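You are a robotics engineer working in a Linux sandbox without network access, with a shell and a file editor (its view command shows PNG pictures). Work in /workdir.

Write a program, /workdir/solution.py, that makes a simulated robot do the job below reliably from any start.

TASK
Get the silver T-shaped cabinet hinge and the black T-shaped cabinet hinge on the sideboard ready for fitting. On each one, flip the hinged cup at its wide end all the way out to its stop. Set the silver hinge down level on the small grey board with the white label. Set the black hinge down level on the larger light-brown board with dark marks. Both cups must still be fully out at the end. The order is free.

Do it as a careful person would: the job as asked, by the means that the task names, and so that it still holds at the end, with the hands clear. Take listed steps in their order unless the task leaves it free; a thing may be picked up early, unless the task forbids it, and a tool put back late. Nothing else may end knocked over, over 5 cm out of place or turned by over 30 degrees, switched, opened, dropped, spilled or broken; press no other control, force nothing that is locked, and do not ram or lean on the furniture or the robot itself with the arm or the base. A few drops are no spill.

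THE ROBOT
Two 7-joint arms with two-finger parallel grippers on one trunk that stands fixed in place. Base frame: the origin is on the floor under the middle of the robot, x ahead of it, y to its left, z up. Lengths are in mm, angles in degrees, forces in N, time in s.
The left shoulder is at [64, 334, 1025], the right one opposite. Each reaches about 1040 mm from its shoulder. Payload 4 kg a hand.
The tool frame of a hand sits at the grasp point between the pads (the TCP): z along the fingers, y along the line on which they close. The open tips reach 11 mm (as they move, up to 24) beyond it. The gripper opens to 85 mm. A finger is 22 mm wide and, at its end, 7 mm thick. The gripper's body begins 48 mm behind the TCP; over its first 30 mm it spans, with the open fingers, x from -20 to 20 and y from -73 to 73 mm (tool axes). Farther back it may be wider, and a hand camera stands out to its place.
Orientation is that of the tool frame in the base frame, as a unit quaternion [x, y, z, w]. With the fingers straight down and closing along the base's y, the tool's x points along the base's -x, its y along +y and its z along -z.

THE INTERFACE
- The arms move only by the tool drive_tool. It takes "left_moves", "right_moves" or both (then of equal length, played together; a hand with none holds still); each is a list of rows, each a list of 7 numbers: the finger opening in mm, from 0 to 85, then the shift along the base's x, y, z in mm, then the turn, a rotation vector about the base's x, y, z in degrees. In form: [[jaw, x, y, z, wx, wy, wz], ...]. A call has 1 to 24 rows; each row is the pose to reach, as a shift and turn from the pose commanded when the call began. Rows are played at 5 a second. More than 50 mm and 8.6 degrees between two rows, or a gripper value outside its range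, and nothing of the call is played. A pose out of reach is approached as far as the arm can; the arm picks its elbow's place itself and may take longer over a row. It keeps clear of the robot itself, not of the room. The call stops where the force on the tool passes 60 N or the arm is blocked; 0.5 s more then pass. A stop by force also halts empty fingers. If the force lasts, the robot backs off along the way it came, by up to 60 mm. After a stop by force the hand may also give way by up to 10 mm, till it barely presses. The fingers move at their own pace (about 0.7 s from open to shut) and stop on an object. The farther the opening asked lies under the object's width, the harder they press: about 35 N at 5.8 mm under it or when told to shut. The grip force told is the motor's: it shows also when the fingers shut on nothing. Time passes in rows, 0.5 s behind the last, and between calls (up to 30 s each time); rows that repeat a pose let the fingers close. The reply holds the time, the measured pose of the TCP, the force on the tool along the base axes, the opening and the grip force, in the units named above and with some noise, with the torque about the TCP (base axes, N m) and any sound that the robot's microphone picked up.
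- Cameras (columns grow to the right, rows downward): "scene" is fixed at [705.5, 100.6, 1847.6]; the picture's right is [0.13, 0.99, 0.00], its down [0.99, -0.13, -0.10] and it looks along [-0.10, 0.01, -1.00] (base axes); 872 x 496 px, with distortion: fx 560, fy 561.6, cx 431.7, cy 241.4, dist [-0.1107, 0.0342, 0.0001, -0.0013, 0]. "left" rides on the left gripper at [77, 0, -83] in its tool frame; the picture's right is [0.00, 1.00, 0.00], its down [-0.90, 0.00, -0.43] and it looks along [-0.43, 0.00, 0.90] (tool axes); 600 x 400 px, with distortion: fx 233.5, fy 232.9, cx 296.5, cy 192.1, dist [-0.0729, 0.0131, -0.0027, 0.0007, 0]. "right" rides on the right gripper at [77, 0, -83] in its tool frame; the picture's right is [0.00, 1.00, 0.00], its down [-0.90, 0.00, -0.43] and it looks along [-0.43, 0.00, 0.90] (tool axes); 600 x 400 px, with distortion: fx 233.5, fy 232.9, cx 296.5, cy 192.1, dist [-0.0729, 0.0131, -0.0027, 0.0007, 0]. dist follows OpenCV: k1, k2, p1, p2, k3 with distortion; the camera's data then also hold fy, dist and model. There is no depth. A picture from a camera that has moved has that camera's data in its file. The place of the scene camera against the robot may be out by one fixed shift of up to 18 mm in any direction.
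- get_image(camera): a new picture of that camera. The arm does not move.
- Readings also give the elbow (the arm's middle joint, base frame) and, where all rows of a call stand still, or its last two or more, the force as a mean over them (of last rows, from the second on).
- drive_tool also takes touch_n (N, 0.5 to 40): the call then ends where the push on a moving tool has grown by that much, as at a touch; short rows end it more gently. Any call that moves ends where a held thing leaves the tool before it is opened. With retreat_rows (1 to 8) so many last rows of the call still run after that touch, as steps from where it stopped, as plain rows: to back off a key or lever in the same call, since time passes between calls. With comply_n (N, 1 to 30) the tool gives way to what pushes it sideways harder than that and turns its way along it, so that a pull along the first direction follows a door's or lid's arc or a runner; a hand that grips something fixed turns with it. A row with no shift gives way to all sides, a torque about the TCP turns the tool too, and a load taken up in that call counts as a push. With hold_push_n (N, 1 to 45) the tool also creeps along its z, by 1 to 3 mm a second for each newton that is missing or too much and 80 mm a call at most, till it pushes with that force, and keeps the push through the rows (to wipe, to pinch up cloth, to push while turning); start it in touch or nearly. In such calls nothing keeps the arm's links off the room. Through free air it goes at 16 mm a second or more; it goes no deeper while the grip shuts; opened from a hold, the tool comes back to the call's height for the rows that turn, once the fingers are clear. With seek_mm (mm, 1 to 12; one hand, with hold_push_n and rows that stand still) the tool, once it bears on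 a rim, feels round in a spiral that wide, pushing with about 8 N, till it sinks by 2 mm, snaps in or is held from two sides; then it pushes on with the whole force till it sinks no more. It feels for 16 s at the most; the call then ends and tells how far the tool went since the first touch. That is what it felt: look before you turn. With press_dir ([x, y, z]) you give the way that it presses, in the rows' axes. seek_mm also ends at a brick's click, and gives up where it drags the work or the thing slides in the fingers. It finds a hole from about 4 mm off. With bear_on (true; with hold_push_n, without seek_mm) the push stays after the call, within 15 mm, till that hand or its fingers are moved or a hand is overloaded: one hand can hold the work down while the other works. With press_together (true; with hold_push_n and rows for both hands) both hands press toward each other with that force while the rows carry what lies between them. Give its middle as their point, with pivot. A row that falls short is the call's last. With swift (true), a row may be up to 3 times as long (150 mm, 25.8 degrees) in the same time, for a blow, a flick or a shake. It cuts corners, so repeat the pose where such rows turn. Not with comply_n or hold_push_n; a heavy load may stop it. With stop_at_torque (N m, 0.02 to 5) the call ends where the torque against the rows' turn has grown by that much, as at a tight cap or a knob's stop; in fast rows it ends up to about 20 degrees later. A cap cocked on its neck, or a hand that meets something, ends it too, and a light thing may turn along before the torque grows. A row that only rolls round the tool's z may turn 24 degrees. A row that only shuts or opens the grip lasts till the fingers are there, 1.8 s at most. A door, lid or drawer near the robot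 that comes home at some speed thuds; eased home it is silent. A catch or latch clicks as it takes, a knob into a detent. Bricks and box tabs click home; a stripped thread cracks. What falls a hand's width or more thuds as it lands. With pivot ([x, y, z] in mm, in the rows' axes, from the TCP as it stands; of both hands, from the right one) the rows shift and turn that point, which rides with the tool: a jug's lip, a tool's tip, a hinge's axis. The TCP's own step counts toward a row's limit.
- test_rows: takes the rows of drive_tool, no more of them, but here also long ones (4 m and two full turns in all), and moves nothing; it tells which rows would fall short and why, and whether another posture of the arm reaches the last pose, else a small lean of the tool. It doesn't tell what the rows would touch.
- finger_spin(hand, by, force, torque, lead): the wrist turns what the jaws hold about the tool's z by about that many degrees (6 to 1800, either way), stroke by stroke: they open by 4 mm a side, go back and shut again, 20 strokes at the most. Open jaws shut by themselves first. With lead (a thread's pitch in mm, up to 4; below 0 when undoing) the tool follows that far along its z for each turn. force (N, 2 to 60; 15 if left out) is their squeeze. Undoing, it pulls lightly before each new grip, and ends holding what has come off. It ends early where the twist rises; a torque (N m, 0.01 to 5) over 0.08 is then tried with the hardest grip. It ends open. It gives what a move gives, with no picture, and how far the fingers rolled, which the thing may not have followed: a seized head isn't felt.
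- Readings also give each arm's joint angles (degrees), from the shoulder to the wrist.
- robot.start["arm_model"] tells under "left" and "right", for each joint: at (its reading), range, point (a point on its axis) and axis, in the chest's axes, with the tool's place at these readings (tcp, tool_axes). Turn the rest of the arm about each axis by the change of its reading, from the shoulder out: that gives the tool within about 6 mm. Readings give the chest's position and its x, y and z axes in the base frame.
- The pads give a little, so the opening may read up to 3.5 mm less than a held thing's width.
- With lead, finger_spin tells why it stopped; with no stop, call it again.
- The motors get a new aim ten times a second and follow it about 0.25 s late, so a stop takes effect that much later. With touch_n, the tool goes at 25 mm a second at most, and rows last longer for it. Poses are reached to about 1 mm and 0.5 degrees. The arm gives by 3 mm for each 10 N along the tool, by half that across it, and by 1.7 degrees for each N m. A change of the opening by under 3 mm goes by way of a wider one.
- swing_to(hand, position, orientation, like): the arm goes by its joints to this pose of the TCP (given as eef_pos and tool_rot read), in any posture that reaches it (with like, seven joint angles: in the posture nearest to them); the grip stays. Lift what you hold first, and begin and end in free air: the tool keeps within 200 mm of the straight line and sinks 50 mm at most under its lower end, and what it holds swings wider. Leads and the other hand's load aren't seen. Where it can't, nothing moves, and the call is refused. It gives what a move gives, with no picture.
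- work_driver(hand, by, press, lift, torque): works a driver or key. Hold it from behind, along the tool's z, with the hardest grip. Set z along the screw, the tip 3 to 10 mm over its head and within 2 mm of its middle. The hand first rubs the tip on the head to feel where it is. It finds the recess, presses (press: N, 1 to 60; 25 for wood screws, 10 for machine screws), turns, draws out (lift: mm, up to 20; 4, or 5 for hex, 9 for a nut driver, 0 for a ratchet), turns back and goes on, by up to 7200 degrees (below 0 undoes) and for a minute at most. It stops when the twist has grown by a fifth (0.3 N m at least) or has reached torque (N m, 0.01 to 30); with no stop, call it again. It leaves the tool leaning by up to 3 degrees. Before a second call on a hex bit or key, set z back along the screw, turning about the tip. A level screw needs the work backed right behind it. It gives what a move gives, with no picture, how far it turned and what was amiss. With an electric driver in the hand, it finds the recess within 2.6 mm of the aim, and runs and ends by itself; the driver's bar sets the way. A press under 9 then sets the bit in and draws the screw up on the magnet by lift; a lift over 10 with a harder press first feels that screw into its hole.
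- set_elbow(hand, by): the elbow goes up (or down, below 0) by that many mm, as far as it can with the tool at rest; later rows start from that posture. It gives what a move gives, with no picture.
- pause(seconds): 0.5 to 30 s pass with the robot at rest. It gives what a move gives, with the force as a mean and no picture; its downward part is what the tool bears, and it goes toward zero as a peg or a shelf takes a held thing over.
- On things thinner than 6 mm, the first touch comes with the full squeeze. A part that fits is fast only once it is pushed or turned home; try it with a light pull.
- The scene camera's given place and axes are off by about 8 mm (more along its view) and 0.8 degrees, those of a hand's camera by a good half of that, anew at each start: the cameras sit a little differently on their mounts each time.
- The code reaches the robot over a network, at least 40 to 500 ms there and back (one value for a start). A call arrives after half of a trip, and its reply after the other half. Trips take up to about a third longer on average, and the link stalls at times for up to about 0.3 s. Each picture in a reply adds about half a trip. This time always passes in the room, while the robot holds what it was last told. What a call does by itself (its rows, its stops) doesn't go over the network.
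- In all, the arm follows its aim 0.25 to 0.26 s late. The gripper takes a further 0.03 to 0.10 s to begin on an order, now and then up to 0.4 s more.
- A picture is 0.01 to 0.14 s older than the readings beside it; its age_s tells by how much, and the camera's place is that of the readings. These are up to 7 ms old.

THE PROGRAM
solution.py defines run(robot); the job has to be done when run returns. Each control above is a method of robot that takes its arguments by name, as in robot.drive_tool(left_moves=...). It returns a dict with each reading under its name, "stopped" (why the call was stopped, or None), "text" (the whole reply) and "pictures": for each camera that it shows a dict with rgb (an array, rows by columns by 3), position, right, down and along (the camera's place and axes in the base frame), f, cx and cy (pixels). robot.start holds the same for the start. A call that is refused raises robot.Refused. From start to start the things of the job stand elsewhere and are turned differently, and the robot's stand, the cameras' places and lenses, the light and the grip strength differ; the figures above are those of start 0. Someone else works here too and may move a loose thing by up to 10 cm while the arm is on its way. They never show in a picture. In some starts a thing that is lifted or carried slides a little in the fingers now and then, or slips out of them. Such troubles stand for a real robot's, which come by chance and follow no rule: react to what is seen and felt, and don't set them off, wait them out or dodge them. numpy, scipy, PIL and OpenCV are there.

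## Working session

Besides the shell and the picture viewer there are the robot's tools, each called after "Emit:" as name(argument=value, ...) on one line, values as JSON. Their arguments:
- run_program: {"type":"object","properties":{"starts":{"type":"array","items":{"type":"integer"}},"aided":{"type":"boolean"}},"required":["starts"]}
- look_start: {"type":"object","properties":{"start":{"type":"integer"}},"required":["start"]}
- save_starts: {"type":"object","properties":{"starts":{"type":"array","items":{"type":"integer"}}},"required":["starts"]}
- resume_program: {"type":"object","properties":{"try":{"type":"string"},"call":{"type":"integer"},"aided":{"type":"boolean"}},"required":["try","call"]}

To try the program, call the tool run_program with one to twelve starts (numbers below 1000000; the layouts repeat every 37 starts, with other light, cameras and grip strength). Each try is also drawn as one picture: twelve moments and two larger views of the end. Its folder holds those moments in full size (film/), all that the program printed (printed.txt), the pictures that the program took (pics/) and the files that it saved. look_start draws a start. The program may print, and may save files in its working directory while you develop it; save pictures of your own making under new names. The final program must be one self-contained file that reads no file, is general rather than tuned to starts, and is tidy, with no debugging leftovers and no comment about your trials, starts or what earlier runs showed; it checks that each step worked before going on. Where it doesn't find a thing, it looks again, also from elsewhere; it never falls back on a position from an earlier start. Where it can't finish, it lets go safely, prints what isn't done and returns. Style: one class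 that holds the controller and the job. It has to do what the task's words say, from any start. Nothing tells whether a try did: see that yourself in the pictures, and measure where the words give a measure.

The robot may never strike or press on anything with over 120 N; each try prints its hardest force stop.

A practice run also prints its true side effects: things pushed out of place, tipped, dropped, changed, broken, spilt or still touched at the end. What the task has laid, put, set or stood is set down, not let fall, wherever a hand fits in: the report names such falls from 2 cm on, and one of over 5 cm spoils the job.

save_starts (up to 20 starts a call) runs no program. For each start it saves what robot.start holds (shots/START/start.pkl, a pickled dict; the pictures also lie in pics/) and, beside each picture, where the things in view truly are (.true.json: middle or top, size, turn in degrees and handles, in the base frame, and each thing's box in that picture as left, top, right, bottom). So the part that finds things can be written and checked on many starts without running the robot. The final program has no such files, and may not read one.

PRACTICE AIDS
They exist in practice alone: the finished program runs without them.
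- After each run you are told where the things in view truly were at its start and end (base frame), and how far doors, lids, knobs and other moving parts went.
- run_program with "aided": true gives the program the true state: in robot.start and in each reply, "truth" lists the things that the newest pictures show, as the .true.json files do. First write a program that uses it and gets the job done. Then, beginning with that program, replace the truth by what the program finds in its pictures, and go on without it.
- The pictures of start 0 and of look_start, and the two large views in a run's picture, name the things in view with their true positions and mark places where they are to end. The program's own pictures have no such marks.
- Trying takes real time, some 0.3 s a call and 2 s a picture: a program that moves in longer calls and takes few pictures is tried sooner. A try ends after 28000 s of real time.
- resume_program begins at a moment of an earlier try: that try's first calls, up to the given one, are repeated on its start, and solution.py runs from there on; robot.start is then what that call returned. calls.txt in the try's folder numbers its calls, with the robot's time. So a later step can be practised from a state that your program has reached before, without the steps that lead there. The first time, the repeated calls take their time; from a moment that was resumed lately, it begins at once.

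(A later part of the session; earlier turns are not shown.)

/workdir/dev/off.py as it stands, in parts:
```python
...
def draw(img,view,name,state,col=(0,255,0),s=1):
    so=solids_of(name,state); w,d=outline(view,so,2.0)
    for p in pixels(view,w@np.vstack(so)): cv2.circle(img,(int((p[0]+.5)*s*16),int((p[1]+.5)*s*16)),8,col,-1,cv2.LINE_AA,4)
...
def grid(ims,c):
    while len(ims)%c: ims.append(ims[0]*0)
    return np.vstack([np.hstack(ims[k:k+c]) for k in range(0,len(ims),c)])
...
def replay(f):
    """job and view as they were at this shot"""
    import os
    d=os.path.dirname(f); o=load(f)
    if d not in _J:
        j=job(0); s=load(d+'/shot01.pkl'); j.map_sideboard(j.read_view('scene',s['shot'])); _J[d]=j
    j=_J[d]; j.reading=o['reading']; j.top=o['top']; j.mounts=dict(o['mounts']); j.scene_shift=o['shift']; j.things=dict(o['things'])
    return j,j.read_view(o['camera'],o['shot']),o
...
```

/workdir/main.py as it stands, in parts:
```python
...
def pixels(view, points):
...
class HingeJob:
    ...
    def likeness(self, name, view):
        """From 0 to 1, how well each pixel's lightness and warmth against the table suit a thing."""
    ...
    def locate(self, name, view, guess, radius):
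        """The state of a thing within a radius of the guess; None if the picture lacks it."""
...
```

Emit:
run_program(starts=[1,2,3,4], aided=true)

```text
start 1: the program ran to its end; ended at 554 s after 269 calls; force stops 0; side effects: none; picture: runs/009_start1/film.png
truly, at the start (base frame, mm): cup hinge cup middle [487.0, 149.0, 927.0], turned to -0.0 degrees (shut 0.0, open 100.0); cup hinge middle [451.0, 111.0, 927.0], turned -134.0 degrees; board coupon middle [601.0, -165.0, 929.0], turned -5.0 degrees; cup hinge cup middle [455.0, -107.0, 927.0], turned to -0.0 degrees (shut 0.0, open 100.0); cup hinge middle [465.0, -159.0, 927.0], turned -79.0 degrees; rough beech front middle [847.0, -190.0, 930.0], turned 8.0 degrees; left case latch middle [537.0, -497.0, 934.0], turned to 100.0 degrees (shut 0.0, open 100.0)
truly, at the end (base frame, mm): cup hinge cup middle [636.0, -167.0, 962.0], turned to 100.0 degrees (shut 0.0, open 100.0); cup hinge middle [587.0, -162.0, 945.0], turned 175.0 degrees; board coupon middle [601.0, -165.0, 929.0], turned -5.0 degrees; cup hinge cup middle [885.0, -185.0, 964.0], turned to 100.0 degrees (shut 0.0, open 100.0); cup hinge middle [836.0, -192.0, 947.0], turned -172.0 degrees; rough beech front middle [847.0, -190.0, 930.0], turned 8.0 degrees
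truly, parts that move: cup hinge cup turns from 0 (shut) to 100 (open) degrees: -0 at the start, -0 to -0 on the way, -0 at the end; cup hinge cup turns from 0 (shut) to 100 (open) degrees: -0 at the start, -0 to -0 on the way, -0 at the end; left case latch turns from 0 (shut) to 100 (open) degrees: 100 at the start, 100 to 100 on the way, 100 at the end; cup hinge cup turns from 0 (shut) to 100 (open) degrees: -0 at the start, -0 to 3.3 on the way, 3.3 at the end; cup hinge cup turns from 0 (shut) to 100 (open) degrees: 37 at the start, 37 to 37 on the way, 37 at the end; cup hinge cup turns from 0 (shut) to 100 (open) degrees: 37.1 at the start, 37.1 to 42.5 on the way, 42.5 at the end; cup hinge cup turns from 0 (shut) to 100 (open) degrees: 74.9 at the start, 74.9 to 74.9 on the way, 74.9 at the end; cup hinge cup turns from 0 (shut) to 100 (open) degrees: 74.9 at the start, 74.9 to 74.9 on the way, 74.9 at the end
 off [ 0.  -2.1  0.7] None
   !! #218 drive_tool t=457.9 stopped in row 9 (right hand): the held thing left the tool; the commanded pose is now the measured one ['stopped in row 9 (right hand): the held thing left the tool; the commanded pose is now the measured one']
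[ 465.4 #224]   shot30 black hinge: [ 525.5   41.6  920.4 -140.8   98. ] 0.00(s0.00 v1.0) 0.92(s0.46 v0.7) 0.06(s0.09 v0.7)  err [0.7 1.5 0.4] 0.2 cup -2
[ 465.4 #224] FLIP black hinge right 10 -1 [44.2 12.4  0.7 91.7  2.8 45.9 -5.7]
[ 475.4 #230]   shot31 black hinge: [ 524.6   43.1  920.4 -141.1  100. ] 0.90(s0.86 v1.0)  err [ 0.4 -0.3  0.4] -0.1 cup 0
   !! #234 drive_tool t=484.3 stopped in row 2 (right hand): the torque grew by the amount asked; the commanded pose is now the measured one []
[ 486.7 #235]     torque stops ['1 M -0.01']
[ 486.7 #235]     stroke end F [0.6 1.  3.9] M -0.21 Mp -0.26 62.1 34.8
[ 492.4 #240]   shot32 black hinge: [ 523.5   42.1  920.4 -140.2  100. ] 0.90(s0.79 v1.0)  err [ 0.5 -0.1  0.4] -0.2 cup 0
[ 492.4 #240] CARRY black hinge right to [ 846.8 -190.4  940.4 -171.7] tilt 30 fac -1 gap 42 skew 0 turn -32 [44.  12.3  0.5 91.9  2.4 45.8 -4.9]
[ 501.0 #246]   shot33 black hinge: [ 523.5   42.2  920.4 -140.1  100. ] 0.95(s0.86 v1.0)  err [ 0.5 -0.1  0.4] -0.1 cup 0
[ 508.3 #249]     grasp True 16.9 35.0 off [-1.1 -1.5  0.5] None
[ 515.5 #252]   shot34 brown board: [ 846.  -190.7  920.4    8.3    0. ] 0.99(s0.56 v0.5)  err [-1.1 -0.5  0.4] 0.3 cup 0
[ 521.2 #254]     set down: off [0.3 0.3 0.9] [-0.9, -0.2, 6.9] 16.9 None
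[ 528.5 #259]   shot35 brown board: [ 846.1 -190.5  920.4    8.2    0. ] 0.85(s0.73 v0.8) 0.85(s0.73 v0.8)  err [-1.  -0.4  0.4] 0.2 cup 0
[ 528.5 #259]   shot35 black hinge: [ 848.7 -190.5  940.4 -171.1  100. ] 0.88(s0.90 v1.0) 0.87(s0.88 v1.0) 0.87(s0.88 v1.0)  err [0.2 0.3 0.4] 0.9 cup 0
[ 538.1 #264]   shot36 silver hinge: [ 599.7 -164.2  938.4  174.6   97.4] 0.73(s0.32 v1.0) 0.36(s0.23 v1.0) 0.72(s0.31 v1.0)  err [0.2 1.1 0.4] -0.4 cup -3
[ 545.4 #268]   shot37 black hinge: [ 847.8 -189.7  940.4 -172.5  100. ] 0.75(s0.95 v1.0) 0.80(s0.85 v1.0) 0.75(s0.97 v1.0)  err [ 1.  -0.7  0.4] -0.5 cup 0
[ 553.8 #269] END real 627 cpu 75 {'grey board': array([ 601.7, -165.2,  920.4,  174.8,    0. ,    0. ,    0. ]), 'brown board': array([ 846.1, -190.5,  920.4,    8.2,    0. ,    0. ,    0. ]), 'silver hinge': array([ 599.7, -164.2,  938.4,  174.6,    0. ,    0. ,   97.4]), 'black hinge': array([ 847.8, -189.7,  940.4, -172.5,    0. ,    0. ,  100. ])}

start 2: the program ran to its end; ended at 420 s after 198 calls; force stops 0; side effects: none; picture: runs/009_start2/film.png
truly, at the start (base frame, mm): cup hinge cup middle [587.0, 340.0, 927.0], turned to -0.0 degrees (shut 0.0, open 100.0); cup hinge middle [633.0, 314.0, 927.0], turned -30.0 degrees; board coupon middle [580.0, -54.0, 929.0], turned 60.0 degrees; cup hinge cup middle [671.0, 74.0, 927.0], turned to -0.0 degrees (shut 0.0, open 100.0); cup hinge middle [625.0, 48.0, 927.0], turned -150.0 degrees; rough beech front middle [710.0, 192.0, 930.0], turned -3.0 degrees
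truly, at the end (base frame, mm): cup hinge cup middle [587.0, -18.0, 962.0], turned to 100.0 degrees (shut 0.0, open 100.0); cup hinge middle [578.0, -66.0, 945.0], turned -101.0 degrees; board coupon middle [582.0, -57.0, 929.0], turned 57.0 degrees; cup hinge cup middle [742.0, 178.0, 964.0], turned to 100.0 degrees (shut 0.0, open 100.0); cup hinge middle [697.0, 198.0, 947.0], turned 157.0 degrees; rough beech front middle [710.0, 192.0, 930.0], turned -3.0 degrees
truly, parts that move: cup hinge cup turns from 0 (shut) to 100 (open) degrees: -0 at the start, -0 to 0.1 on the way, 0.1 at the end; cup hinge cup turns from 0 (shut) to 100 (open) degrees: -0 at the start, -0 to -0 on the way, -0 at the end; left case latch turns from 0 (shut) to 100 (open) degrees: 100 at the start, 100 to 100 on the way, 100 at the end; cup hinge cup turns from 0 (shut) to 100 (open) degrees: 4 at the start, 4 to 4 on the way, 4 at the end; cup hinge cup turns from 0 (shut) to 100 (open) degrees: 35.1 at the start, 35.1 to 35.1 on the way, 35.1 at the end; cup hinge cup turns from 0 (shut) to 100 (open) degrees: 35.5 at the start, 35.5 to 35.5 on the way, 35.5 at the end; cup hinge cup turns from 0 (shut) to 100 (open) degrees: 38.2 at the start, 38.2 to 38.2 on the way, 38.2 at the end; cup hinge cup turns from 0 (shut) to 100 (open) degrees: 38.2 at the start, 38.2 to 38.2 on the way, 38.2 at the end
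159.9   0. ] 0.94(s0.97 v1.0)  err [-0.1 -0.3 -0.7] -0.1 cup -3
[ 322.1 #143] FLIP black hinge left -10 -1 [22.8  5.9 -0.3 92.9  0.6 71.2 -3.1]
[ 329.9 #149]   shot21 black hinge: [495.5 171.8 920.3 159.9   0. ] 0.96(s1.05 v1.0)  err [-0.1 -0.4 -0.7] -0.1 cup -3
   !! #153 drive_tool t=338.9 stopped in row 2 (left hand): the torque grew by the amount asked; the commanded pose is now the measured one []
[ 341.4 #154]     torque stops ['1 M 0.01']
[ 341.4 #154]     stroke end F [-0.2 -0.5  0.1] M 0.02 Mp 0.02 61.8 29.8
   !! #158 drive_tool t=348.5 stopped in row 2 (left hand): the torque grew by the amount asked; the commanded pose is now the measured one []
[ 351.2 #159]     torque stops ['1 M 0.08']
[ 351.2 #159]     stroke end F [0.5 0.  1.2] M -0.04 Mp -0.05 62.1 30.9
   !! #163 drive_tool t=358.2 stopped in row 2 (left hand): the torque grew by the amount asked; the commanded pose is now the measured one []
[ 360.7 #164]     torque stops ['2 M 0.02']
[ 360.7 #164]     stroke end F [1.4 0.8 1.9] M -0.19 Mp -0.22 62.1 30.6
[ 367.0 #169]   shot22 black hinge: [493.1 172.5 920.3 159.7  99.8] 0.91(s0.93 v1.0)  err [-0.8 -0.3  0.3] -0.3 cup -0
[ 367.0 #169] CARRY black hinge left to [710.7 191.9 940.3 156.9] tilt 15 fac -1 gap 42 skew 0 turn -3 [22.9  2.1 -0.4 98.1  0.9 64.8 -3.3]
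[ 375.3 #175]   shot23 black hinge: [492.2 173.  920.3 159.6  96.6] 0.87(s0.98 v1.0) 0.87(s0.98 v1.0) 0.00(s0.24 v1.0)  err [ 0.2 -0.4  0.3] -0.4 cup -3
[ 384.4 #178]     grasp True 17.2 30.9 off [1.4 0.5 0.3] None
[ 390.0 #181]   shot24 brown board: [709.6 192.2 920.3  -3.2   0. ] 0.99(s0.58 v0.6)  err [-0.4  0.2  0.3] -0.2 cup 0
[ 395.6 #183]     set down: off [0.8 0.2 0.5] [-1.7, 0.1, 6.1] 16.8 None
[ 402.0 #188]   shot25 brown board: [710.2 191.5 920.3  -2.9   0. ] 0.91(s0.82 v0.9)  err [ 0.3 -0.5  0.3] 0.1 cup 0
[ 402.0 #188]   shot25 black hinge: [708.1 192.7 940.3 156.8  96.3] 0.93(s0.92 v1.0)  err [0.7 0.5 0.3] -0.2 cup -4
[ 408.8 #193]   shot26 silver hinge: [581.4 -53.7 938.3 -99.6  99.5] 0.88(s0.37 v1.0)  err [0.2 0.9 0.3] 1.4 cup -1
[ 413.9 #197]   shot27 black hinge: [709.  192.3 940.3 156.8 100. ] 0.99(s0.86 v1.0)  err [-0.3  0.6  0.3] -0.2 cup 0
[ 420.0 #198] END real 486 cpu 64 {'grey board': array([580. , -54.5, 920.3,  59.6,   0. ,   0. ,   0. ]), 'brown board': array([710.2, 191.5, 920.3,  -2.9,   0. ,   0. ,   0. ]), 'silver hinge': array([581.4, -53.7, 938.3, -99.6,   0. ,   0. ,  99.5]), 'black hinge': array([709. , 192.3, 940.3, 156.8,   0. ,   0. , 100. ])}

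start 3: the program ran to its end; ended at 372 s after 158 calls; force stops 0; side effects: none; picture: runs/009_start3/film.png
truly, at the start (base frame, mm): cup hinge cup middle [788.0, 263.0, 927.0], turned to -0.0 degrees (shut 0.0, open 100.0); cup hinge middle [820.0, 222.0, 927.0], turned -52.0 degrees; board coupon middle [678.0, -210.0, 929.0], turned 105.0 degrees; cup hinge cup middle [636.0, 79.0, 927.0], turned to -0.0 degrees (shut 0.0, open 100.0); cup hinge middle [640.0, 26.0, 927.0], turned -86.0 degrees; rough beech front middle [912.0, -155.0, 930.0], turned -22.0 degrees; left case latch middle [587.0, -547.0, 934.0], turned to 100.0 degrees (shut 0.0, open 100.0)
truly, at the end (base frame, mm): cup hinge cup middle [698.0, -236.0, 962.0], turned to 100.0 degrees (shut 0.0, open 100.0); cup hinge middle [669.0, -195.0, 945.0], turned 125.0 degrees; board coupon middle [678.0, -210.0, 929.0], turned 105.0 degrees; cup hinge cup middle [947.0, -144.0, 964.0], turned to 100.0 degrees (shut 0.0, open 100.0); cup hinge middle [900.0, -159.0, 947.0], turned -162.0 degrees; rough beech front middle [912.0, -155.0, 930.0], turned -22.0 degrees
truly, parts that move: cup hinge cup turns from 0 (shut) to 100 (open) degrees: -0 at the start, -0 to -0 on the way, -0 at the end; cup hinge cup turns from 0 (shut) to 100 (open) degrees: -0 at the start, -0 to -0 on the way, -0 at the end; left case latch turns from 0 (shut) to 100 (open) degrees: 100 at the start, 100 to 100 on the way, 100 at the end; cup hinge cup turns from 0 (shut) to 100 (open) degrees: -0 at the start, -0 to -0 on the way, -0 at the end; cup hinge cup turns from 0 (shut) to 100 (open) degrees: 0 at the start, 0 to 0 on the way, 0 at the end; cup hinge cup turns from 0 (shut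) to 100 (open) degrees: -0 at the start, -0 to -0 on the way, -0 at the end; cup hinge cup turns from 0 (shut) to 100 (open) degrees: -0 at the start, -0 to -0 on the way, -0 at the end; cup hinge cup turns from 0 (shut) to 100 (open) degrees: -0 at the start, -0 to -0 on the way, -0 at the end
0.94 v1.0)  err [ 0.5  0.1 -1.1] 0.6 cup 0
   !! #111 drive_tool t=270.7 stopped in row 2 (left hand): the torque grew by the amount asked; the commanded pose is now the measured one []
[ 273.4 #112]     torque stops ['1 M 0.02']
[ 273.4 #112]     stroke end F [0.2 0.9 0. ] M -0.02 Mp -0.04 61.9 32.7
   !! #116 drive_tool t=281.0 stopped in row 2 (left hand): the torque grew by the amount asked; the commanded pose is now the measured one []
[ 283.6 #117]     torque stops ['1 M 0.01']
[ 283.6 #117]     stroke end F [ 0.4 -0.2  0.2] M -0.05 Mp -0.05 62.1 33.3
   !! #121 drive_tool t=292.3 stopped in row 5 (left hand): the torque grew by the amount asked; the commanded pose is now the measured one []
[ 294.3 #122]     torque stops ['15 M 0.09']
[ 294.3 #122]     stroke end F [-0.1  1.1  3.8] M -0.21 Mp -0.24 61.6 32.9
[ 301.3 #127]   shot17 black hinge: [641.   40.9 918.9 -85.  100. ] 0.95(s0.89 v1.0)  err [ 0.   0.1 -1.1] 0.0 cup 0
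[ 301.3 #127] CARRY black hinge right to [ 909.8 -155.   938.9 -162. ] tilt 52 fac -1 gap 42 skew 0 turn -77 [  3.7  38.6 -18.4  67.4 -42.6  68.6  91.6]
[ 319.6 #134]   shot18 black hinge: [640.2  39.3 918.9 -84.8 100. ] 0.89(s1.01 v1.0)  err [ 1.6 -0.8 -1.1] 0.2 cup 0
[ 327.9 #137]     grasp True 16.8 32.6 off [ 1.2 -0.1  0.1] None
[ 335.0 #140]   shot19 brown board: [ 910.9 -155.   918.9  158.     0. ] 1.00(s0.35 v0.5)  err [-1.  -0.4 -1.1] 0.0 cup 0
[ 341.0 #142]     set down: off [-0.2  0.7 -0.2] [0.9, -0.6, 5.2] 16.8 None
[ 349.2 #147]   shot20 brown board: [ 910.4 -155.4  918.9  158.     0. ] 0.99(s0.98 v1.0)  err [-1.4 -1.  -1.1] 0.0 cup 0
[ 349.2 #147]   shot20 black hinge: [ 910.8 -155.3  938.9 -161.9  100. ] 0.90(s1.01 v1.0)  err [ 1.6 -0.1 -1.1] 0.1 cup 0
[ 358.1 #152]   shot21 silver hinge: [ 676.  -205.9  936.9  125.9   99.4] 0.75(s0.34 v1.0) 0.75(s0.33 v1.0) 0.80(s0.34 v1.0)  err [ 0.1  0.6 -1.1] 0.9 cup -1
[ 365.9 #156]   shot22 black hinge: [ 910.9 -154.8  938.9 -161.9  100. ] 0.95(s1.02 v1.0)  err [ 1.3 -0.7 -1.1] 0.1 cup 0
   !! #157 swing_to refused: it found no way there; nothing moved
[ 365.9 #157]     swing right False [ 116.5 -660.3 1198.9] joints off 92 0.0s
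[ 372.2 #158] END real 416 cpu 39 {'grey board': array([ 678.4, -210.6,  918.9,  104.9,    0. ,    0. ,    0. ]), 'brown board': array([ 910.4, -155.4,  918.9,  158. ,    0. ,    0. ,    0. ]), 'silver hinge': array([ 676. , -205.9,  936.9,  125.9,    0. ,    0. ,   99.4]), 'black hinge': array([ 910.9, -154.8,  938.9, -161.9,    0. ,    0. ,  100. ])}

start 4: the program ran to its end; ended at 322 s after 142 calls; force stops 0; side effects: none; picture: runs/009_start4/film.png
truly, at the start (base frame, mm): cup hinge cup middle [450.0, 506.0, 927.0], turned to -0.0 degrees (shut 0.0, open 100.0); cup hinge middle [491.0, 473.0, 927.0], turned -38.0 degrees; board coupon middle [517.0, 372.0, 929.0], turned -165.0 degrees; cup hinge cup middle [506.0, 198.0, 927.0], turned to -0.0 degrees (shut 0.0, open 100.0); cup hinge middle [492.0, 147.0, 927.0], turned -105.0 degrees; rough beech front middle [750.0, 228.0, 930.0], turned 101.0 degrees; left case latch middle [587.0, -297.0, 934.0], turned to 100.0 degrees (shut 0.0, open 100.0)
truly, at the end (base frame, mm): cup hinge cup middle [553.0, 382.0, 962.0], turned to 100.0 degrees (shut 0.0, open 100.0); cup hinge middle [505.0, 369.0, 945.0], turned -165.0 degrees; board coupon middle [517.0, 372.0, 929.0], turned -165.0 degrees; cup hinge cup middle [722.0, 252.0, 964.0], turned to 100.0 degrees (shut 0.0, open 100.0); cup hinge middle [760.0, 221.0, 947.0], turned -39.0 degrees; rough beech front middle [750.0, 228.0, 930.0], turned 101.0 degrees
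truly, parts that move: cup hinge cup turns from 0 (shut) to 100 (open) degrees: -0 at the start, -0 to -0 on the way, -0 at the end; cup hinge cup turns from 0 (shut) to 100 (open) degrees: -0 at the start, -0 to 100 on the way, 100 at the end; left case latch turns from 0 (shut) to 100 (open) degrees: 100 at the start, 100 to 100 on the way, 100 at the end; cup hinge cup turns from 0 (shut) to 100 (open) degrees: -0 at the start, -0 to -0 on the way, -0 at the end; cup hinge cup turns from 0 (shut) to 100 (open) degrees: -0 at the start, -0 to -0 on the way, -0 at the end; cup hinge cup turns from 0 (shut) to 100 (open) degrees: -0 at the start, -0 to -0 on the way, -0 at the end; cup hinge cup turns from 0 (shut) to 100 (open) degrees: -0 at the start, -0 to -0 on the way, -0 at the end; cup hinge cup turns from 0 (shut) to 100 (open) degrees: -0 at the start, -0 to 2.2 on the way, 2.2 at the end
214.5 #87] FLIP black hinge left -20 1 [24.1 13.9 -0.2 82.1  0.  84.  81.3]
[ 228.0 #93]   shot14 black hinge: [ 495.6  156.3  921.1 -105.3    0. ] 0.87(s1.00 v1.0) 0.87(s1.00 v1.0)  err [3.1 1.1 1.1] -0.3 cup 0
   !! #97 drive_tool t=238.0 stopped in row 2 (left hand): the torque grew by the amount asked; the commanded pose is now the measured one []
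[ 240.5 #98]     torque stops ['1 M 0.07']
[ 240.5 #98]     stroke end F [-0.1 -0.2  0.1] M -0.13 Mp -0.13 61.7 22.0
   !! #102 drive_tool t=247.1 stopped in row 2 (left hand): the torque grew by the amount asked; the commanded pose is now the measured one []
[ 249.6 #103]     torque stops ['1 M 0.10']
[ 249.6 #103]     stroke end F [ 0.   0.  -0.1] M -0.03 Mp -0.03 62.2 21.8
   !! #107 drive_tool t=256.3 stopped in row 2 (left hand): the torque grew by the amount asked; the commanded pose is now the measured one []
[ 258.8 #108]     torque stops ['1 M 0.04']
[ 258.8 #108]     stroke end F [ 1.1 -0.7  1.3] M -0.06 Mp -0.06 62.0 21.6
[ 264.8 #113]   shot15 black hinge: [ 496.8  157.6  921.1 -105.1  100. ] 0.91(s1.03 v1.0)  err [1.8 0.9 1.1] -0.1 cup 0
[ 264.8 #113] CARRY black hinge left to [751.1 228.  941.1 -39. ] tilt -30 fac 1 gap 42 skew 0 turn 66 [ -4.4  15.8  -9.8  87.5 -27.   83.3 104.6]
[ 274.4 #119]   shot16 black hinge: [ 496.7  158.6  921.1 -105.    97.1] 0.93(s0.92 v1.0)  err [0.8 0.6 1.1] -0.0 cup -3
[ 281.9 #122]     grasp True 16.8 22.0 off [ 0.1 -1.6 -1. ] None
[ 287.4 #125]   shot17 brown board: [750.4 228.9 921.1 101.    0. ] 0.88(s0.47 v0.5) 0.88(s0.47 v0.5)  err [ 0.8 -0.5  1.1] -0.0 cup 0
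[ 293.5 #127]     set down: off [ 0.4  0.5 -1.1] [-0.4, 1.1, 5.8] 16.8 None
[ 300.3 #132]   shot18 brown board: [750.9 228.5 921.1 101.    0. ] 0.96(s0.87 v0.9)  err [ 0.4 -1.   1.1] -0.0 cup 0
[ 300.3 #132]   shot18 black hinge: [751.4 229.3 941.1 -38.8  96.5] 0.93(s0.89 v1.0)  err [1.1 1.  1.1] 0.2 cup -4
[ 308.2 #137]   shot19 silver hinge: [ 519.3  372.9  939.1 -165.2   99.9] 0.48(s0.28 v1.0) 0.37(s0.28 v1.0) 0.71(s0.28 v1.0)  err [-1.8 -0.1  1.1] -0.2 cup -0
[ 315.8 #141]   shot20 black hinge: [752.  229.3 941.1 -39.   96.6] 0.96(s0.86 v1.0)  err [1.6 1.4 1.1] 0.0 cup -3
[ 321.5 #142] END real 381 cpu 46 {'grey board': array([517.4, 372.4, 921.1,  15.1,   0. ,   0. ,   0. ]), 'brown board': array([750.9, 228.5, 921.1, 101. ,   0. ,   0. ,   0. ]), 'silver hinge': array([ 519.3,  372.9,  939.1, -165.2,    0. ,    0. ,   99.9]), 'black hinge': array([752. , 229.3, 941.1, -39. ,   0. ,   0. ,  96.6])}
```

```bash
cd /workdir && grep -v -e 'torque grew' runs/009_start1/printed.txt | cut -c1-190 | sed -n '5,95p'
```

```text
[  53.1 #11]   shot3 grey board: [ 600.9 -164.8  920.   174.8    0. ] 1.00(s0.87 v1.0)  err [-0.1  0.2  0. ] -0.2 cup 0
[  53.1 #11]   shot3 black hinge: [ 463.5 -146.4  920.   -78.5    0. ] 0.78(s0.38 v0.8) 0.92(s0.66 v0.9) 0.00(s0.14 v1.0)  err [0.3 1.  0. ] 0.5 cup 0
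[  63.7 #15]   shot4 brown board: [ 846.1 -190.4  921.6    8.2    0. ] 0.99(s0.96 v1.0)  err [-1.  -0.2  1.6] 0.2 cup 0
[  69.6 #19]   shot5 silver hinge: [ 459.4  119.5  920.4 -133.6    0. ] 0.68(s0.61 v1.0) 1.00(s1.05 v1.0)  err [1.  0.1 0.4] 0.4 cup 0
[  76.2 #23]   shot6 black hinge: [ 462.5 -147.   920.4  -79.     0. ] 0.92(s0.93 v1.0)  err [ 0.8 -0.1  0.4] 0.0 cup 0
[  76.2 #23] top 920.4 shift [  5.  -15.9   0. ] {'right': array([ 1.4, -3.6,  0.3, -0.2,  0.3, -0. ])}
[  76.2 #23] FLIP silver hinge left -20 -1 [ 31.5  11.9  -0.2  84.7   0.   83.4 -78. ]
[ 108.2 #38]   shot9 silver hinge: [ 460.9  119.4  920.4 -133.6    0. ] 1.00(s1.07 v1.0)  err [0.1 1.3 0.4] 0.4 cup 0
[ 108.2 #38] FLIP silver hinge left -20 -1 [ 31.4  12.1  -0.2  84.5   0.   83.4 -78. ]
[ 118.1 #43]   shot10 silver hinge: [ 460.3  120.6  920.4 -133.5    0. ] 0.80(s0.97 v1.0) 0.80(s0.96 v1.0)  err [-0.4  0.   0.4] 0.5 cup 0
[ 130.8 #48]     torque stops ['1 M 0.04']
[ 130.8 #48]     stroke end F [ 1.  -0.6  2.9] M -0.05 Mp -0.04 61.8 34.9
[ 140.0 #53]     torque stops ['1 M 0.10']
[ 140.0 #53]     stroke end F [0.1 0.1 1.1] M -0.06 Mp -0.06 61.9 34.7
[ 149.1 #58]     torque stops ['1 M 0.09']
[ 149.1 #58]     stroke end F [0.1 0.  0.4] M -0.04 Mp -0.04 61.8 34.1
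[ 155.0 #63]   shot11 silver hinge: [ 450.8  109.1  920.4 -132.8   71.8] 0.64(s0.63 v1.0) 0.77(s0.65 v1.0)  err [11.6 -0.2  0.4] 0.2 cup -28 ???? true [ 458.9  117.5  920.  -133.     0.     
[ 155.0 #63] CARRY silver hinge left to [ 600.8 -164.6  938.4 -185.2] tilt 30 fac -1 gap 42 skew 0 turn -52 [  61.5   13.     9.2   91.1   27.8   82.4 -104.7]
[ 166.1 #69]   shot12 silver hinge: [ 459.4  118.   920.4 -132.5  100. ] 0.92(s0.85 v1.0)  err [-0.7  0.1  0.4] 0.5 cup 0
[ 173.3 #72]     grasp True 17.1 35.0 off [-1.2  0.3 -0.2] None
[ 179.1 #75]   shot13 grey board: [ 601.4 -165.2  920.4  174.6    0. ] 1.00(s0.41 v0.5)  err [ 0.5 -0.1  0.4] -0.4 cup 0
[ 184.7 #77]     set down: off [ 0.1 -0.1 -0.3] [-1.1, 0.8, 5.6] 17.1 None
[ 191.4 #82]   shot14 grey board: [ 601.7 -165.2  920.4  174.8    0. ] 1.00(s0.81 v0.9)  err [ 0.8 -0.1  0.4] -0.2 cup 0
[ 191.4 #82]   shot14 silver hinge: [ 601.1 -163.8  938.4  174.5  100. ] 0.81(s0.39 v1.0) 0.80(s0.38 v1.0) 0.80(s0.40 v1.0)  err [-1.2  0.6  0.4] -0.5 cup 0
[ 191.4 #82] FLIP black hinge right -20 -1 [27.7 10.4 -0.3 86.6  0.1 83.  73. ]
[ 211.2 #89]   shot15 black hinge: [ 462.6 -146.3  920.4  -79.     0. ] 0.89(s1.01 v1.0)  err [0.1 0.1 0.4] 0.0 cup 0
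[ 222.5 #94]     torque stops ['1 M 0.01']
[ 222.5 #94]     stroke end F [-0.5 -0.9  2.8] M -0.04 Mp -0.01 62.0 34.5
[ 231.7 #99]     torque stops ['1 M 0.02']
[ 231.7 #99]     stroke end F [-0.1 -0.5  0.9] M -0.06 Mp -0.04 62.2 34.9
[ 240.8 #104]     torque stops ['1 M 0.07']
[ 240.8 #104]     stroke end F [ 0.1 -1.   1. ] M -0.15 Mp -0.13 62.0 34.8
[ 246.8 #109]   shot16 black hinge: [ 463.7 -147.2  920.4  -77.5   97.8] 0.95(s0.98 v1.0)  err [-0.   0.6  0.4] -0.5 cup -2
[ 246.8 #109] CARRY black hinge right to [ 846.7 -190.4  940.4 -151.7] tilt 42 fac -1 gap 42 skew 0 turn -74 [-13.3  13.8 -12.9  97.7 -38.1  82.1 113. ]
[ 256.8 #115]   shot17 black hinge: [ 463.9 -148.3  920.4  -77.2  100. ] 0.89(s0.96 v1.0)  err [1.1 0.6 0.4] -0.2 cup 0
[ 264.2 #118]     grasp True 16.8 34.8 off [ 2.3  1.  -1. ] None
   !! #119 drive_tool t=267.8 stopped in row 12 (right hand): the held thing left the tool; the commanded pose is now the measured one ['stopped in row 12 (right hand): the held thing left t
[ 274.6 #125]   shot18 black hinge: [ 512.6 -221.   920.4  -87.   100. ] 0.00(s0.05 v1.0) 0.83(s0.93 v1.0) 0.37(s0.27 v1.0)  err [3.  0.1 0.4] -0.0 cup 0
[ 274.6 #125] CARRY black hinge right to [ 585.  -315.9  920.4 -177.9] tilt -0 fac -1 gap 42 skew 0 turn -91 [15.2 13.  -0.2 83.3  0.  83.7 77.6]
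[ 285.7 #131]   shot19 black hinge: [ 512.4 -218.3  920.4  -87.2   99. ] 0.95(s1.03 v1.0)  err [0.3 0.1 0.4] -0.2 cup -1
[ 293.0 #134]     grasp True 17.3 35.1 off [0.7 0.2 0.9] None
[ 303.6 #137]     set down: off [-0.5 -1.3  0.7] [0.8, 0.5, 0.2] 17.3 stopped in row 12 (right hand): the force on the tool changed by as much as was asked; the commanded pose now lies on th
[ 309.9 #142]   shot20 black hinge: [ 587.7 -316.5  920.4 -177.7   98.2] 0.85(s1.04 v1.0) 0.85(s1.02 v1.0) 0.12(s0.17 v0.9)  err [-0.7 -0.1  0.4] 0.3 cup -2
[ 309.9 #142] FLIP black hinge right 0 -1 [ 0.9  7.3 -0.4 93.8 -0.4 58.9  1.2]
[ 319.4 #148]   shot21 black hinge: [ 587.1 -316.3  920.4 -177.8   98.8] 0.90(s0.96 v1.0)  err [-0.2 -0.3  0.4] 0.2 cup -1
[ 329.5 #152]     torque stops []
[ 329.5 #152]     stroke end F [0.3 0.5 2.7] M -0.01 Mp -0.03 62.1 34.5
[ 335.2 #157]   shot22 black hinge: [ 587.6 -316.4  920.4 -176.9   98.5] 0.91(s0.94 v1.0)  err [0.4 0.1 0.4] 0.1 cup -2
[ 335.2 #157] CARRY black hinge right to [ 846.7 -190.4  940.4 -171.7] tilt 30 fac -1 gap 42 skew 0 turn 5 [ -0.    1.5  -0.7 104.5  -1.7  44.    3.3]
[ 343.1 #163]   shot23 black hinge: [ 587.5 -316.2  920.4 -177.2  100. ] 0.96(s0.96 v1.0)  err [ 0.5 -0.1  0.4] -0.2 cup 0
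[ 350.7 #166]     grasp True 16.9 35.1 off [ 3.1  0.2 -0.6] None
   !! #168 drive_tool t=355.7 stopped in row 1 (right hand): the held thing left the tool; the commanded pose is now the measured one ['stopped in row 1 (right hand): the held thing left the
[ 361.5 #173]   shot24 brown board: [ 846.8 -190.4  920.4    8.3    0. ] 1.00(s0.75 v0.8)  err [-0.3 -0.4  0.4] 0.3 cup 0
[ 361.5 #173]   shot24 black hinge: [ 822.5 -198.7  940.4 -172.1   99.1] 0.46(s0.40 v1.0) 0.95(s0.82 v1.0) 0.96(s0.91 v1.0)  err [-0.5  0.6  0.4] -0.1 cup -0
[ 361.5 #173] CARRY black hinge right to [ 505.    64.1  920.4 -138.1] tilt 30 fac -1 gap 42 skew 0 turn 34 [11.7 35.7  1.1 52.   1.  62.3 -3.2]
[ 370.6 #179]   shot25 black hinge: [ 822.2 -198.7  940.4 -172.2  100. ] 0.94(s0.97 v1.0)  err [-0.3  0.6  0.4] -0.2 cup 0
[ 377.6 #182]     grasp True 16.6 35.0 off [-0.3 -1.1  1.2] None
[ 387.9 #185]     set down: off [ 0.2 -1.6  3.4] [-0.7, -0.1, 1.4] 16.6 stopped in row 10 (right hand): the force on the tool changed by as much as was asked; the commanded pose now lies on 
[ 393.9 #190]   shot26 black hinge: [ 504.1   62.9  920.4 -137.6   99.8] 0.89(s0.83 v1.0)  err [ 0.3 -0.5  0.4] 0.4 cup 0
[ 393.9 #190] FLIP black hinge left -20 -1 [ 34.7  21.4   0.1  71.5  -0.   87.  -77. ]
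[ 411.3 #197]   shot27 black hinge: [ 505.6   63.8  920.4 -137.6   98.5] 0.93(s1.11 v1.0)  err [-1.5 -0.2  0.4] 0.4 cup -1
[ 422.5 #202]     torque stops ['1 M 0.08']
[ 422.5 #202]     stroke end F [0.2 1.1 0.1] M -0.15 Mp -0.16 62.2 34.4
[ 428.5 #207]   shot28 black hinge: [ 503.3   62.4  920.4 -138.9   98.9] 0.89(s1.07 v1.0)  err [-1.  -0.3  0.4] 0.1 cup -1
[ 428.5 #207] CARRY black hinge right to [ 846.8 -190.4  940.4 -171.7] tilt 30 fac -1 gap 42 skew 0 turn -33 [48.1 12.3  1.1 91.9  3.9 46.  -8.1]
[ 447.4 #214]   shot29 black hinge: [ 502.3   61.5  920.4 -139.   100. ] 0.94(s0.83 v1.0)  err [ 0.4 -0.3  0.4] 0.0 cup 0
[ 454.8 #217]     grasp True 17.5 35.1 off [ 0.  -2.1  0.7] None
   !! #218 drive_tool t=457.9 stopped in row 9 (right hand): the held thing left the tool; the commanded pose is now the measured one ['stopped in row 9 (right hand): the held thing left the
[ 465.4 #224]   shot30 black hinge: [ 525.5   41.6  920.4 -140.8   98. ] 0.00(s0.00 v1.0) 0.92(s0.46 v0.7) 0.06(s0.09 v0.7)  err [0.7 1.5 0.4] 0.2 cup -2
[ 465.4 #224] FLIP black hinge right 10 -1 [44.2 12.4  0.7 91.7  2.8 45.9 -5.7]
[ 475.4 #230]   shot31 black hinge: [ 524.6   43.1  920.4 -141.1  100. ] 0.90(s0.86 v1.0)  err [ 0.4 -0.3  0.4] -0.1 cup 0
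[ 486.7 #235]     torque stops ['1 M -0.01']
[ 486.7 #235]     stroke end F [0.6 1.  3.9] M -0.21 Mp -0.26 62.1 34.8
[ 492.4 #240]   shot32 black hinge: [ 523.5   42.1  920.4 -140.2  100. ] 0.90(s0.79 v1.0)  err [ 0.5 -0.1  0.4] -0.2 cup 0
[ 492.4 #240] CARRY black hinge right to [ 846.8 -190.4  940.4 -171.7] tilt 30 fac -1 gap 42 skew 0 turn -32 [44.  12.3  0.5 91.9  2.4 45.8 -4.9]
[ 501.0 #246]   shot33 black hinge: [ 523.5   42.2  920.4 -140.1  100. ] 0.95(s0.86 v1.0)  err [ 0.5 -0.1  0.4] -0.1 cup 0
[ 508.3 #249]     grasp True 16.9 35.0 off [-1.1 -1.5  0.5] None
[ 515.5 #252]   shot34 brown board: [ 846.  -190.7  920.4    8.3    0. ] 0.99(s0.56 v0.5)  err [-1.1 -0.5  0.4] 0.3 cup 0
[ 521.2 #254]     set down: off [0.3 0.3 0.9] [-0.9, -0.2, 6.9] 16.9 None
[ 528.5 #259]   shot35 brown board: [ 846.1 -190.5  920.4    8.2    0. ] 0.85(s0.73 v0.8) 0.85(s0.73 v0.8)  err [-1.  -0.4  0.4] 0.2 cup 0
[ 528.5 #259]   shot35 black hinge: [ 848.7 -190.5  940.4 -171.1  100. ] 0.88(s0.90 v1.0) 0.87(s0.88 v1.0) 0.87(s0.88 v1.0)  err [0.2 0.3 0.4] 0.9 cup 0
[ 538.1 #264]   shot36 silver hinge: [ 599.7 -164.2  938.4  174.6   97.4] 0.73(s0.32 v1.0) 0.36(s0.23 v1.0) 0.72(s0.31 v1.0)  err [0.2 1.1 0.4] -0.4 cup -3
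[ 545.4 #268]   shot37 black hinge: [ 847.8 -189.7  940.4 -172.5  100. ] 0.75(s0.95 v1.0) 0.80(s0.85 v1.0) 0.75(s0.97 v1.0)  err [ 1.  -0.7  0.4] -0.5 cup 0
[ 553.8 #269] END real 627 cpu 75 {'grey board': array([ 601.7, -165.2,  920.4,  174.8,    0. ,    0. ,    0. ]), 'brown board': array([ 846.1, -190.5,  920.4,    8.2,    0. ,    0. ,    0. 
```

```bash
cd /workdir && for i in 2 3 4; do echo == $i; grep -e '????' -e FLIP -e CARRY -e 'grasp F' -e '!!' -e None\ 0 -e top runs/009_start$i/printed.txt | grep -v 'torque grew' | cut -c1-200; done; cat > dev/show.py <<'EOF'
from dev.off import *
import sys
# usage: out.png  run:shot:name ...   crop, overlay of the fit from the true guess, likeness
ims=[]
for a in sys.argv[2:]:
    r,k,n=a.split(':'); n={'s':'silver hinge','b':'black hinge','g':'grey board','w':'brown board'}[n]
    j,v,o=replay(f'runs/{r}/shot{int(k):02d}.pkl'); t=o['truth'].get(n,o['things'].get(n))
    for m in o['truth']:
        if m!=n: j.things[m]=o['truth'][m]
    S=3; img=cv2.resize(o['shot']['rgb'][...,::-1],None,fx=S,fy=S,interpolation=cv2.INTER_CUBIC); raw=img.copy()
    r=j.locate(n,v,o['things'].get(n,t),130)
    draw(img,v,n,t,(0,255,0),S)
    if r is not None: draw(img,v,n,r,(0,0,255),S)
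    like=cv2.resize(cv2.cvtColor(np.uint8(255*j.likeness(n,v)),cv2.COLOR_GRAY2BGR),None,fx=S,fy=S)
    c=(pixels(v,t[None,:3]+(0,0,15))[0]*S).astype(int); h=230
    ims+=[cv2.copyMakeBorder(x,900,900,900,900,0)[c[1]+900-h:c[1]+900+h,c[0]+900-h:c[0]+900+h] for x in (raw,img,like)]
cv2.imwrite(sys.argv[1],grid(ims,3))
EOF
python3 -m dev.show v.png 009_start1:11:s 009_start4:19:s 009_start1:36:s
```

```text
== 2
[  66.3 #20] top 920.3 shift [13.  -8.3  0. ] {'right': array([-0.4, -1.2,  2.5,  0.1, -0.2,  0.2]), 'left': array([-2.2, -1. , -0.7, -0.2,  0.1, -0. ])}
[  66.3 #20] FLIP silver hinge left -20 1 [ 18.8  28.   32.3  64.6 -14.5  91.2  39.9]
[  88.5 #30]     torque stops ['1 M -0.00']
[  98.0 #35]     torque stops ['1 M 0.05']
[ 107.8 #40]     torque stops ['1 M -0.01']
[ 114.0 #45] CARRY silver hinge left to [ 579.5  -54.4  938.3 -100.2] tilt -30 fac 1 gap 42 skew 0 turn -71 [  6.2   9.6  19.8  95.9 -28.1  54.9  54. ]
   !! #55 drive_tool t=139.8 stopped in row 9 (left hand): the held thing left the tool; the commanded pose is now the measured one ['stopped in row 9 (left hand): the held thing left the tool; the co
[ 147.2 #61]   shot9 silver hinge: None 0.01(s0.02 v1.0) 0.13(s0.13 v1.0) 0.37(s0.16 v0.5)  ???? true [633.7 304.2 920.  -19.    0.    0.  100. ]
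[ 147.2 #61] FLIP silver hinge left -20 1 [ 2.9 28.3  0.4 60.8 -0.2 90.9 16.4]
[ 173.5 #72]     torque stops ['1 M 0.01']
[ 179.8 #77] CARRY silver hinge left to [ 579.5  -54.4  938.3 -100.2] tilt -30 fac 1 gap 28 skew 0 turn -80 [ -8.8   9.3  -5.2  95.9 -14.6  48.   31. ]
[ 201.2 #86]     grasp False 0.0 25.2 off [-1.4 -0.1  1.3] None
[ 207.8 #91]   shot13 silver hinge: None 0.02(s0.07 v1.0) 0.57(s0.62 v0.7) 0.27(s0.17 v1.0)  ???? true [558.3 310.1 920.  -59.    0.    0.  100. ]
[ 207.8 #91] CARRY silver hinge left to [ 579.5  -54.4  938.3 -100.2] tilt -30 fac 1 gap 42 skew 0 turn -41 [-26.1  10.3 -10.2  94.8 -29.1  69.4  84.3]
[ 249.2 #110] CARRY black hinge left to [ 513.    91.7  920.3 -207.8] tilt 15 fac -1 gap 42 skew 0 turn -58 [ 37.2  33.6   4.4  53.8  11.   86.  -63.7]
   !! #120 drive_tool t=278.1 stopped in row 10 (left hand): the held thing left the tool; the commanded pose is now the measured one ['stopped in row 10 (left hand): the held thing left the tool; the
[ 286.2 #126] CARRY black hinge left to [ 493.   171.7  920.3 -200.2] tilt -0 fac -1 gap 54 skew 30 turn -67 [ 31.3  35.3   0.6  48.8  -0.4  95.8 -47.6]
[ 316.1 #138]     set down: off [ 0.4 -0.5  4. ] [-1.1, -0.1, -0.4] 17.1 stopped in row 9 (left hand): the force on the tool changed by as much as was asked; the commanded pose now lies on the row's l
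[ 322.1 #143] FLIP black hinge left -10 -1 [22.8  5.9 -0.3 92.9  0.6 71.2 -3.1]
[ 341.4 #154]     torque stops ['1 M 0.01']
[ 351.2 #159]     torque stops ['1 M 0.08']
[ 360.7 #164]     torque stops ['2 M 0.02']
[ 367.0 #169] CARRY black hinge left to [710.7 191.9 940.3 156.9] tilt 15 fac -1 gap 42 skew 0 turn -3 [22.9  2.1 -0.4 98.1  0.9 64.8 -3.3]
== 3
[  77.2 #24] top 918.9 shift [ 4.5 11.6  0. ] {'right': array([-2. , -0.6,  8.1,  0.1, -0.2,  0.1]), 'left': array([ 5.9, -1.5, -2.6,  0.1,  0.2, -0.3])}
[  77.2 #24] CARRY silver hinge left to [ 544.5  -68.4  918.9 -121.2] tilt -42 fac 1 gap 42 skew 0 turn -69 [-12.7  38.4 -12.7  59.2 -30.2  61.3  66.1]
[  96.4 #32]     grasp False 0.0 26.0 off [-0.   0.2  0.7] None
[ 103.7 #37] CARRY silver hinge left to [ 564.5  191.6  918.9 -103.8] tilt -42 fac 1 gap 42 skew 0 turn -110 [ 25.7  32.3  28.9  72.2 -10.4  37.5  -7.1]
[ 141.4 #50]     set down: off [-0.3  0.5 -0.9] [0.2, 0.1, 0.0] 16.8 stopped in row 13 (left hand): the force on the tool changed by as much as was asked; the commanded pose now lies on the row's line
[ 148.3 #55] FLIP silver hinge left -20 1 [17.2 21.3  0.1 72.1 -0.  86.6 86.8]
[ 171.7 #66]     torque stops ['1 M 0.06']
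[ 181.6 #71]     torque stops ['1 M 0.10']
[ 191.8 #76]     torque stops ['1 M 0.11']
[ 198.8 #81] CARRY silver hinge left to [ 677.3 -209.   936.9 -235.3] tilt 42 fac -1 gap 42 skew 0 turn -131 [  63.4   33.6   41.4   73.7   19.6   88.7 -102.7]
[ 248.0 #101] FLIP black hinge left -40 1 [ 17.5  33.2  -4.8  56.6 -15.5  81.7  65.3]
[ 273.4 #112]     torque stops ['1 M 0.02']
[ 283.6 #117]     torque stops ['1 M 0.01']
[ 294.3 #122]     torque stops ['15 M 0.09']
[ 301.3 #127] CARRY black hinge right to [ 909.8 -155.   938.9 -162. ] tilt 52 fac -1 gap 42 skew 0 turn -77 [  3.7  38.6 -18.4  67.4 -42.6  68.6  91.6]
   !! #157 swing_to refused: it found no way there; nothing moved
== 4
[  66.9 #23] top 921.1 shift [ 8.4 -8.8  0. ] {'left': array([ 6.1, -0.2, -6.5,  0.1, -0.1, -0.3])}
[  66.9 #23] CARRY silver hinge left to [ 568.4   31.2  921.1 -210.8] tilt -0 fac -1 gap 42 skew 0 turn -173 [ -23.1   11.    -0.2   85.8    0.    83.2 -119. ]
[ 103.0 #35]     set down: off [-0.3 -0.4  0.5] [1.3, 0.1, 1.0] 17.1 stopped in row 12 (left hand): the force on the tool changed by as much as was asked; the commanded pose now lies on the row's line
[ 109.1 #40] FLIP silver hinge right 10 -1 [ 59.   32.5   9.4  61.3  24.9  82.6 -84.1]
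[ 141.5 #52]     torque stops ['1 M 0.04']
[ 150.9 #57]     torque stops ['1 M 0.06']
[ 160.1 #62]     torque stops ['1 M 0.04']
[ 166.3 #67] CARRY silver hinge left to [517.  372.4 939.1 195. ] tilt -0 fac -1 gap 42 skew 0 turn 47 [33.7 32.2  0.6 54.2 -0.3 93.6 -1. ]
[ 208.7 #82]     set down: off [0.2 0.1 0.3] [-1.1, 0.4, -0.3] 17.1 stopped in row 12 (left hand): the force on the tool changed by as much as was asked; the commanded pose now lies on the row's line,
[ 214.5 #87] FLIP black hinge left -20 1 [24.1 13.9 -0.2 82.1  0.  84.  81.3]
[ 240.5 #98]     torque stops ['1 M 0.07']
[ 249.6 #103]     torque stops ['1 M 0.10']
[ 258.8 #108]     torque stops ['1 M 0.04']
[ 264.8 #113] CARRY black hinge left to [751.1 228.  941.1 -39. ] tilt -30 fac 1 gap 42 skew 0 turn 66 [ -4.4  15.8  -9.8  87.5 -27.   83.3 104.6]
```

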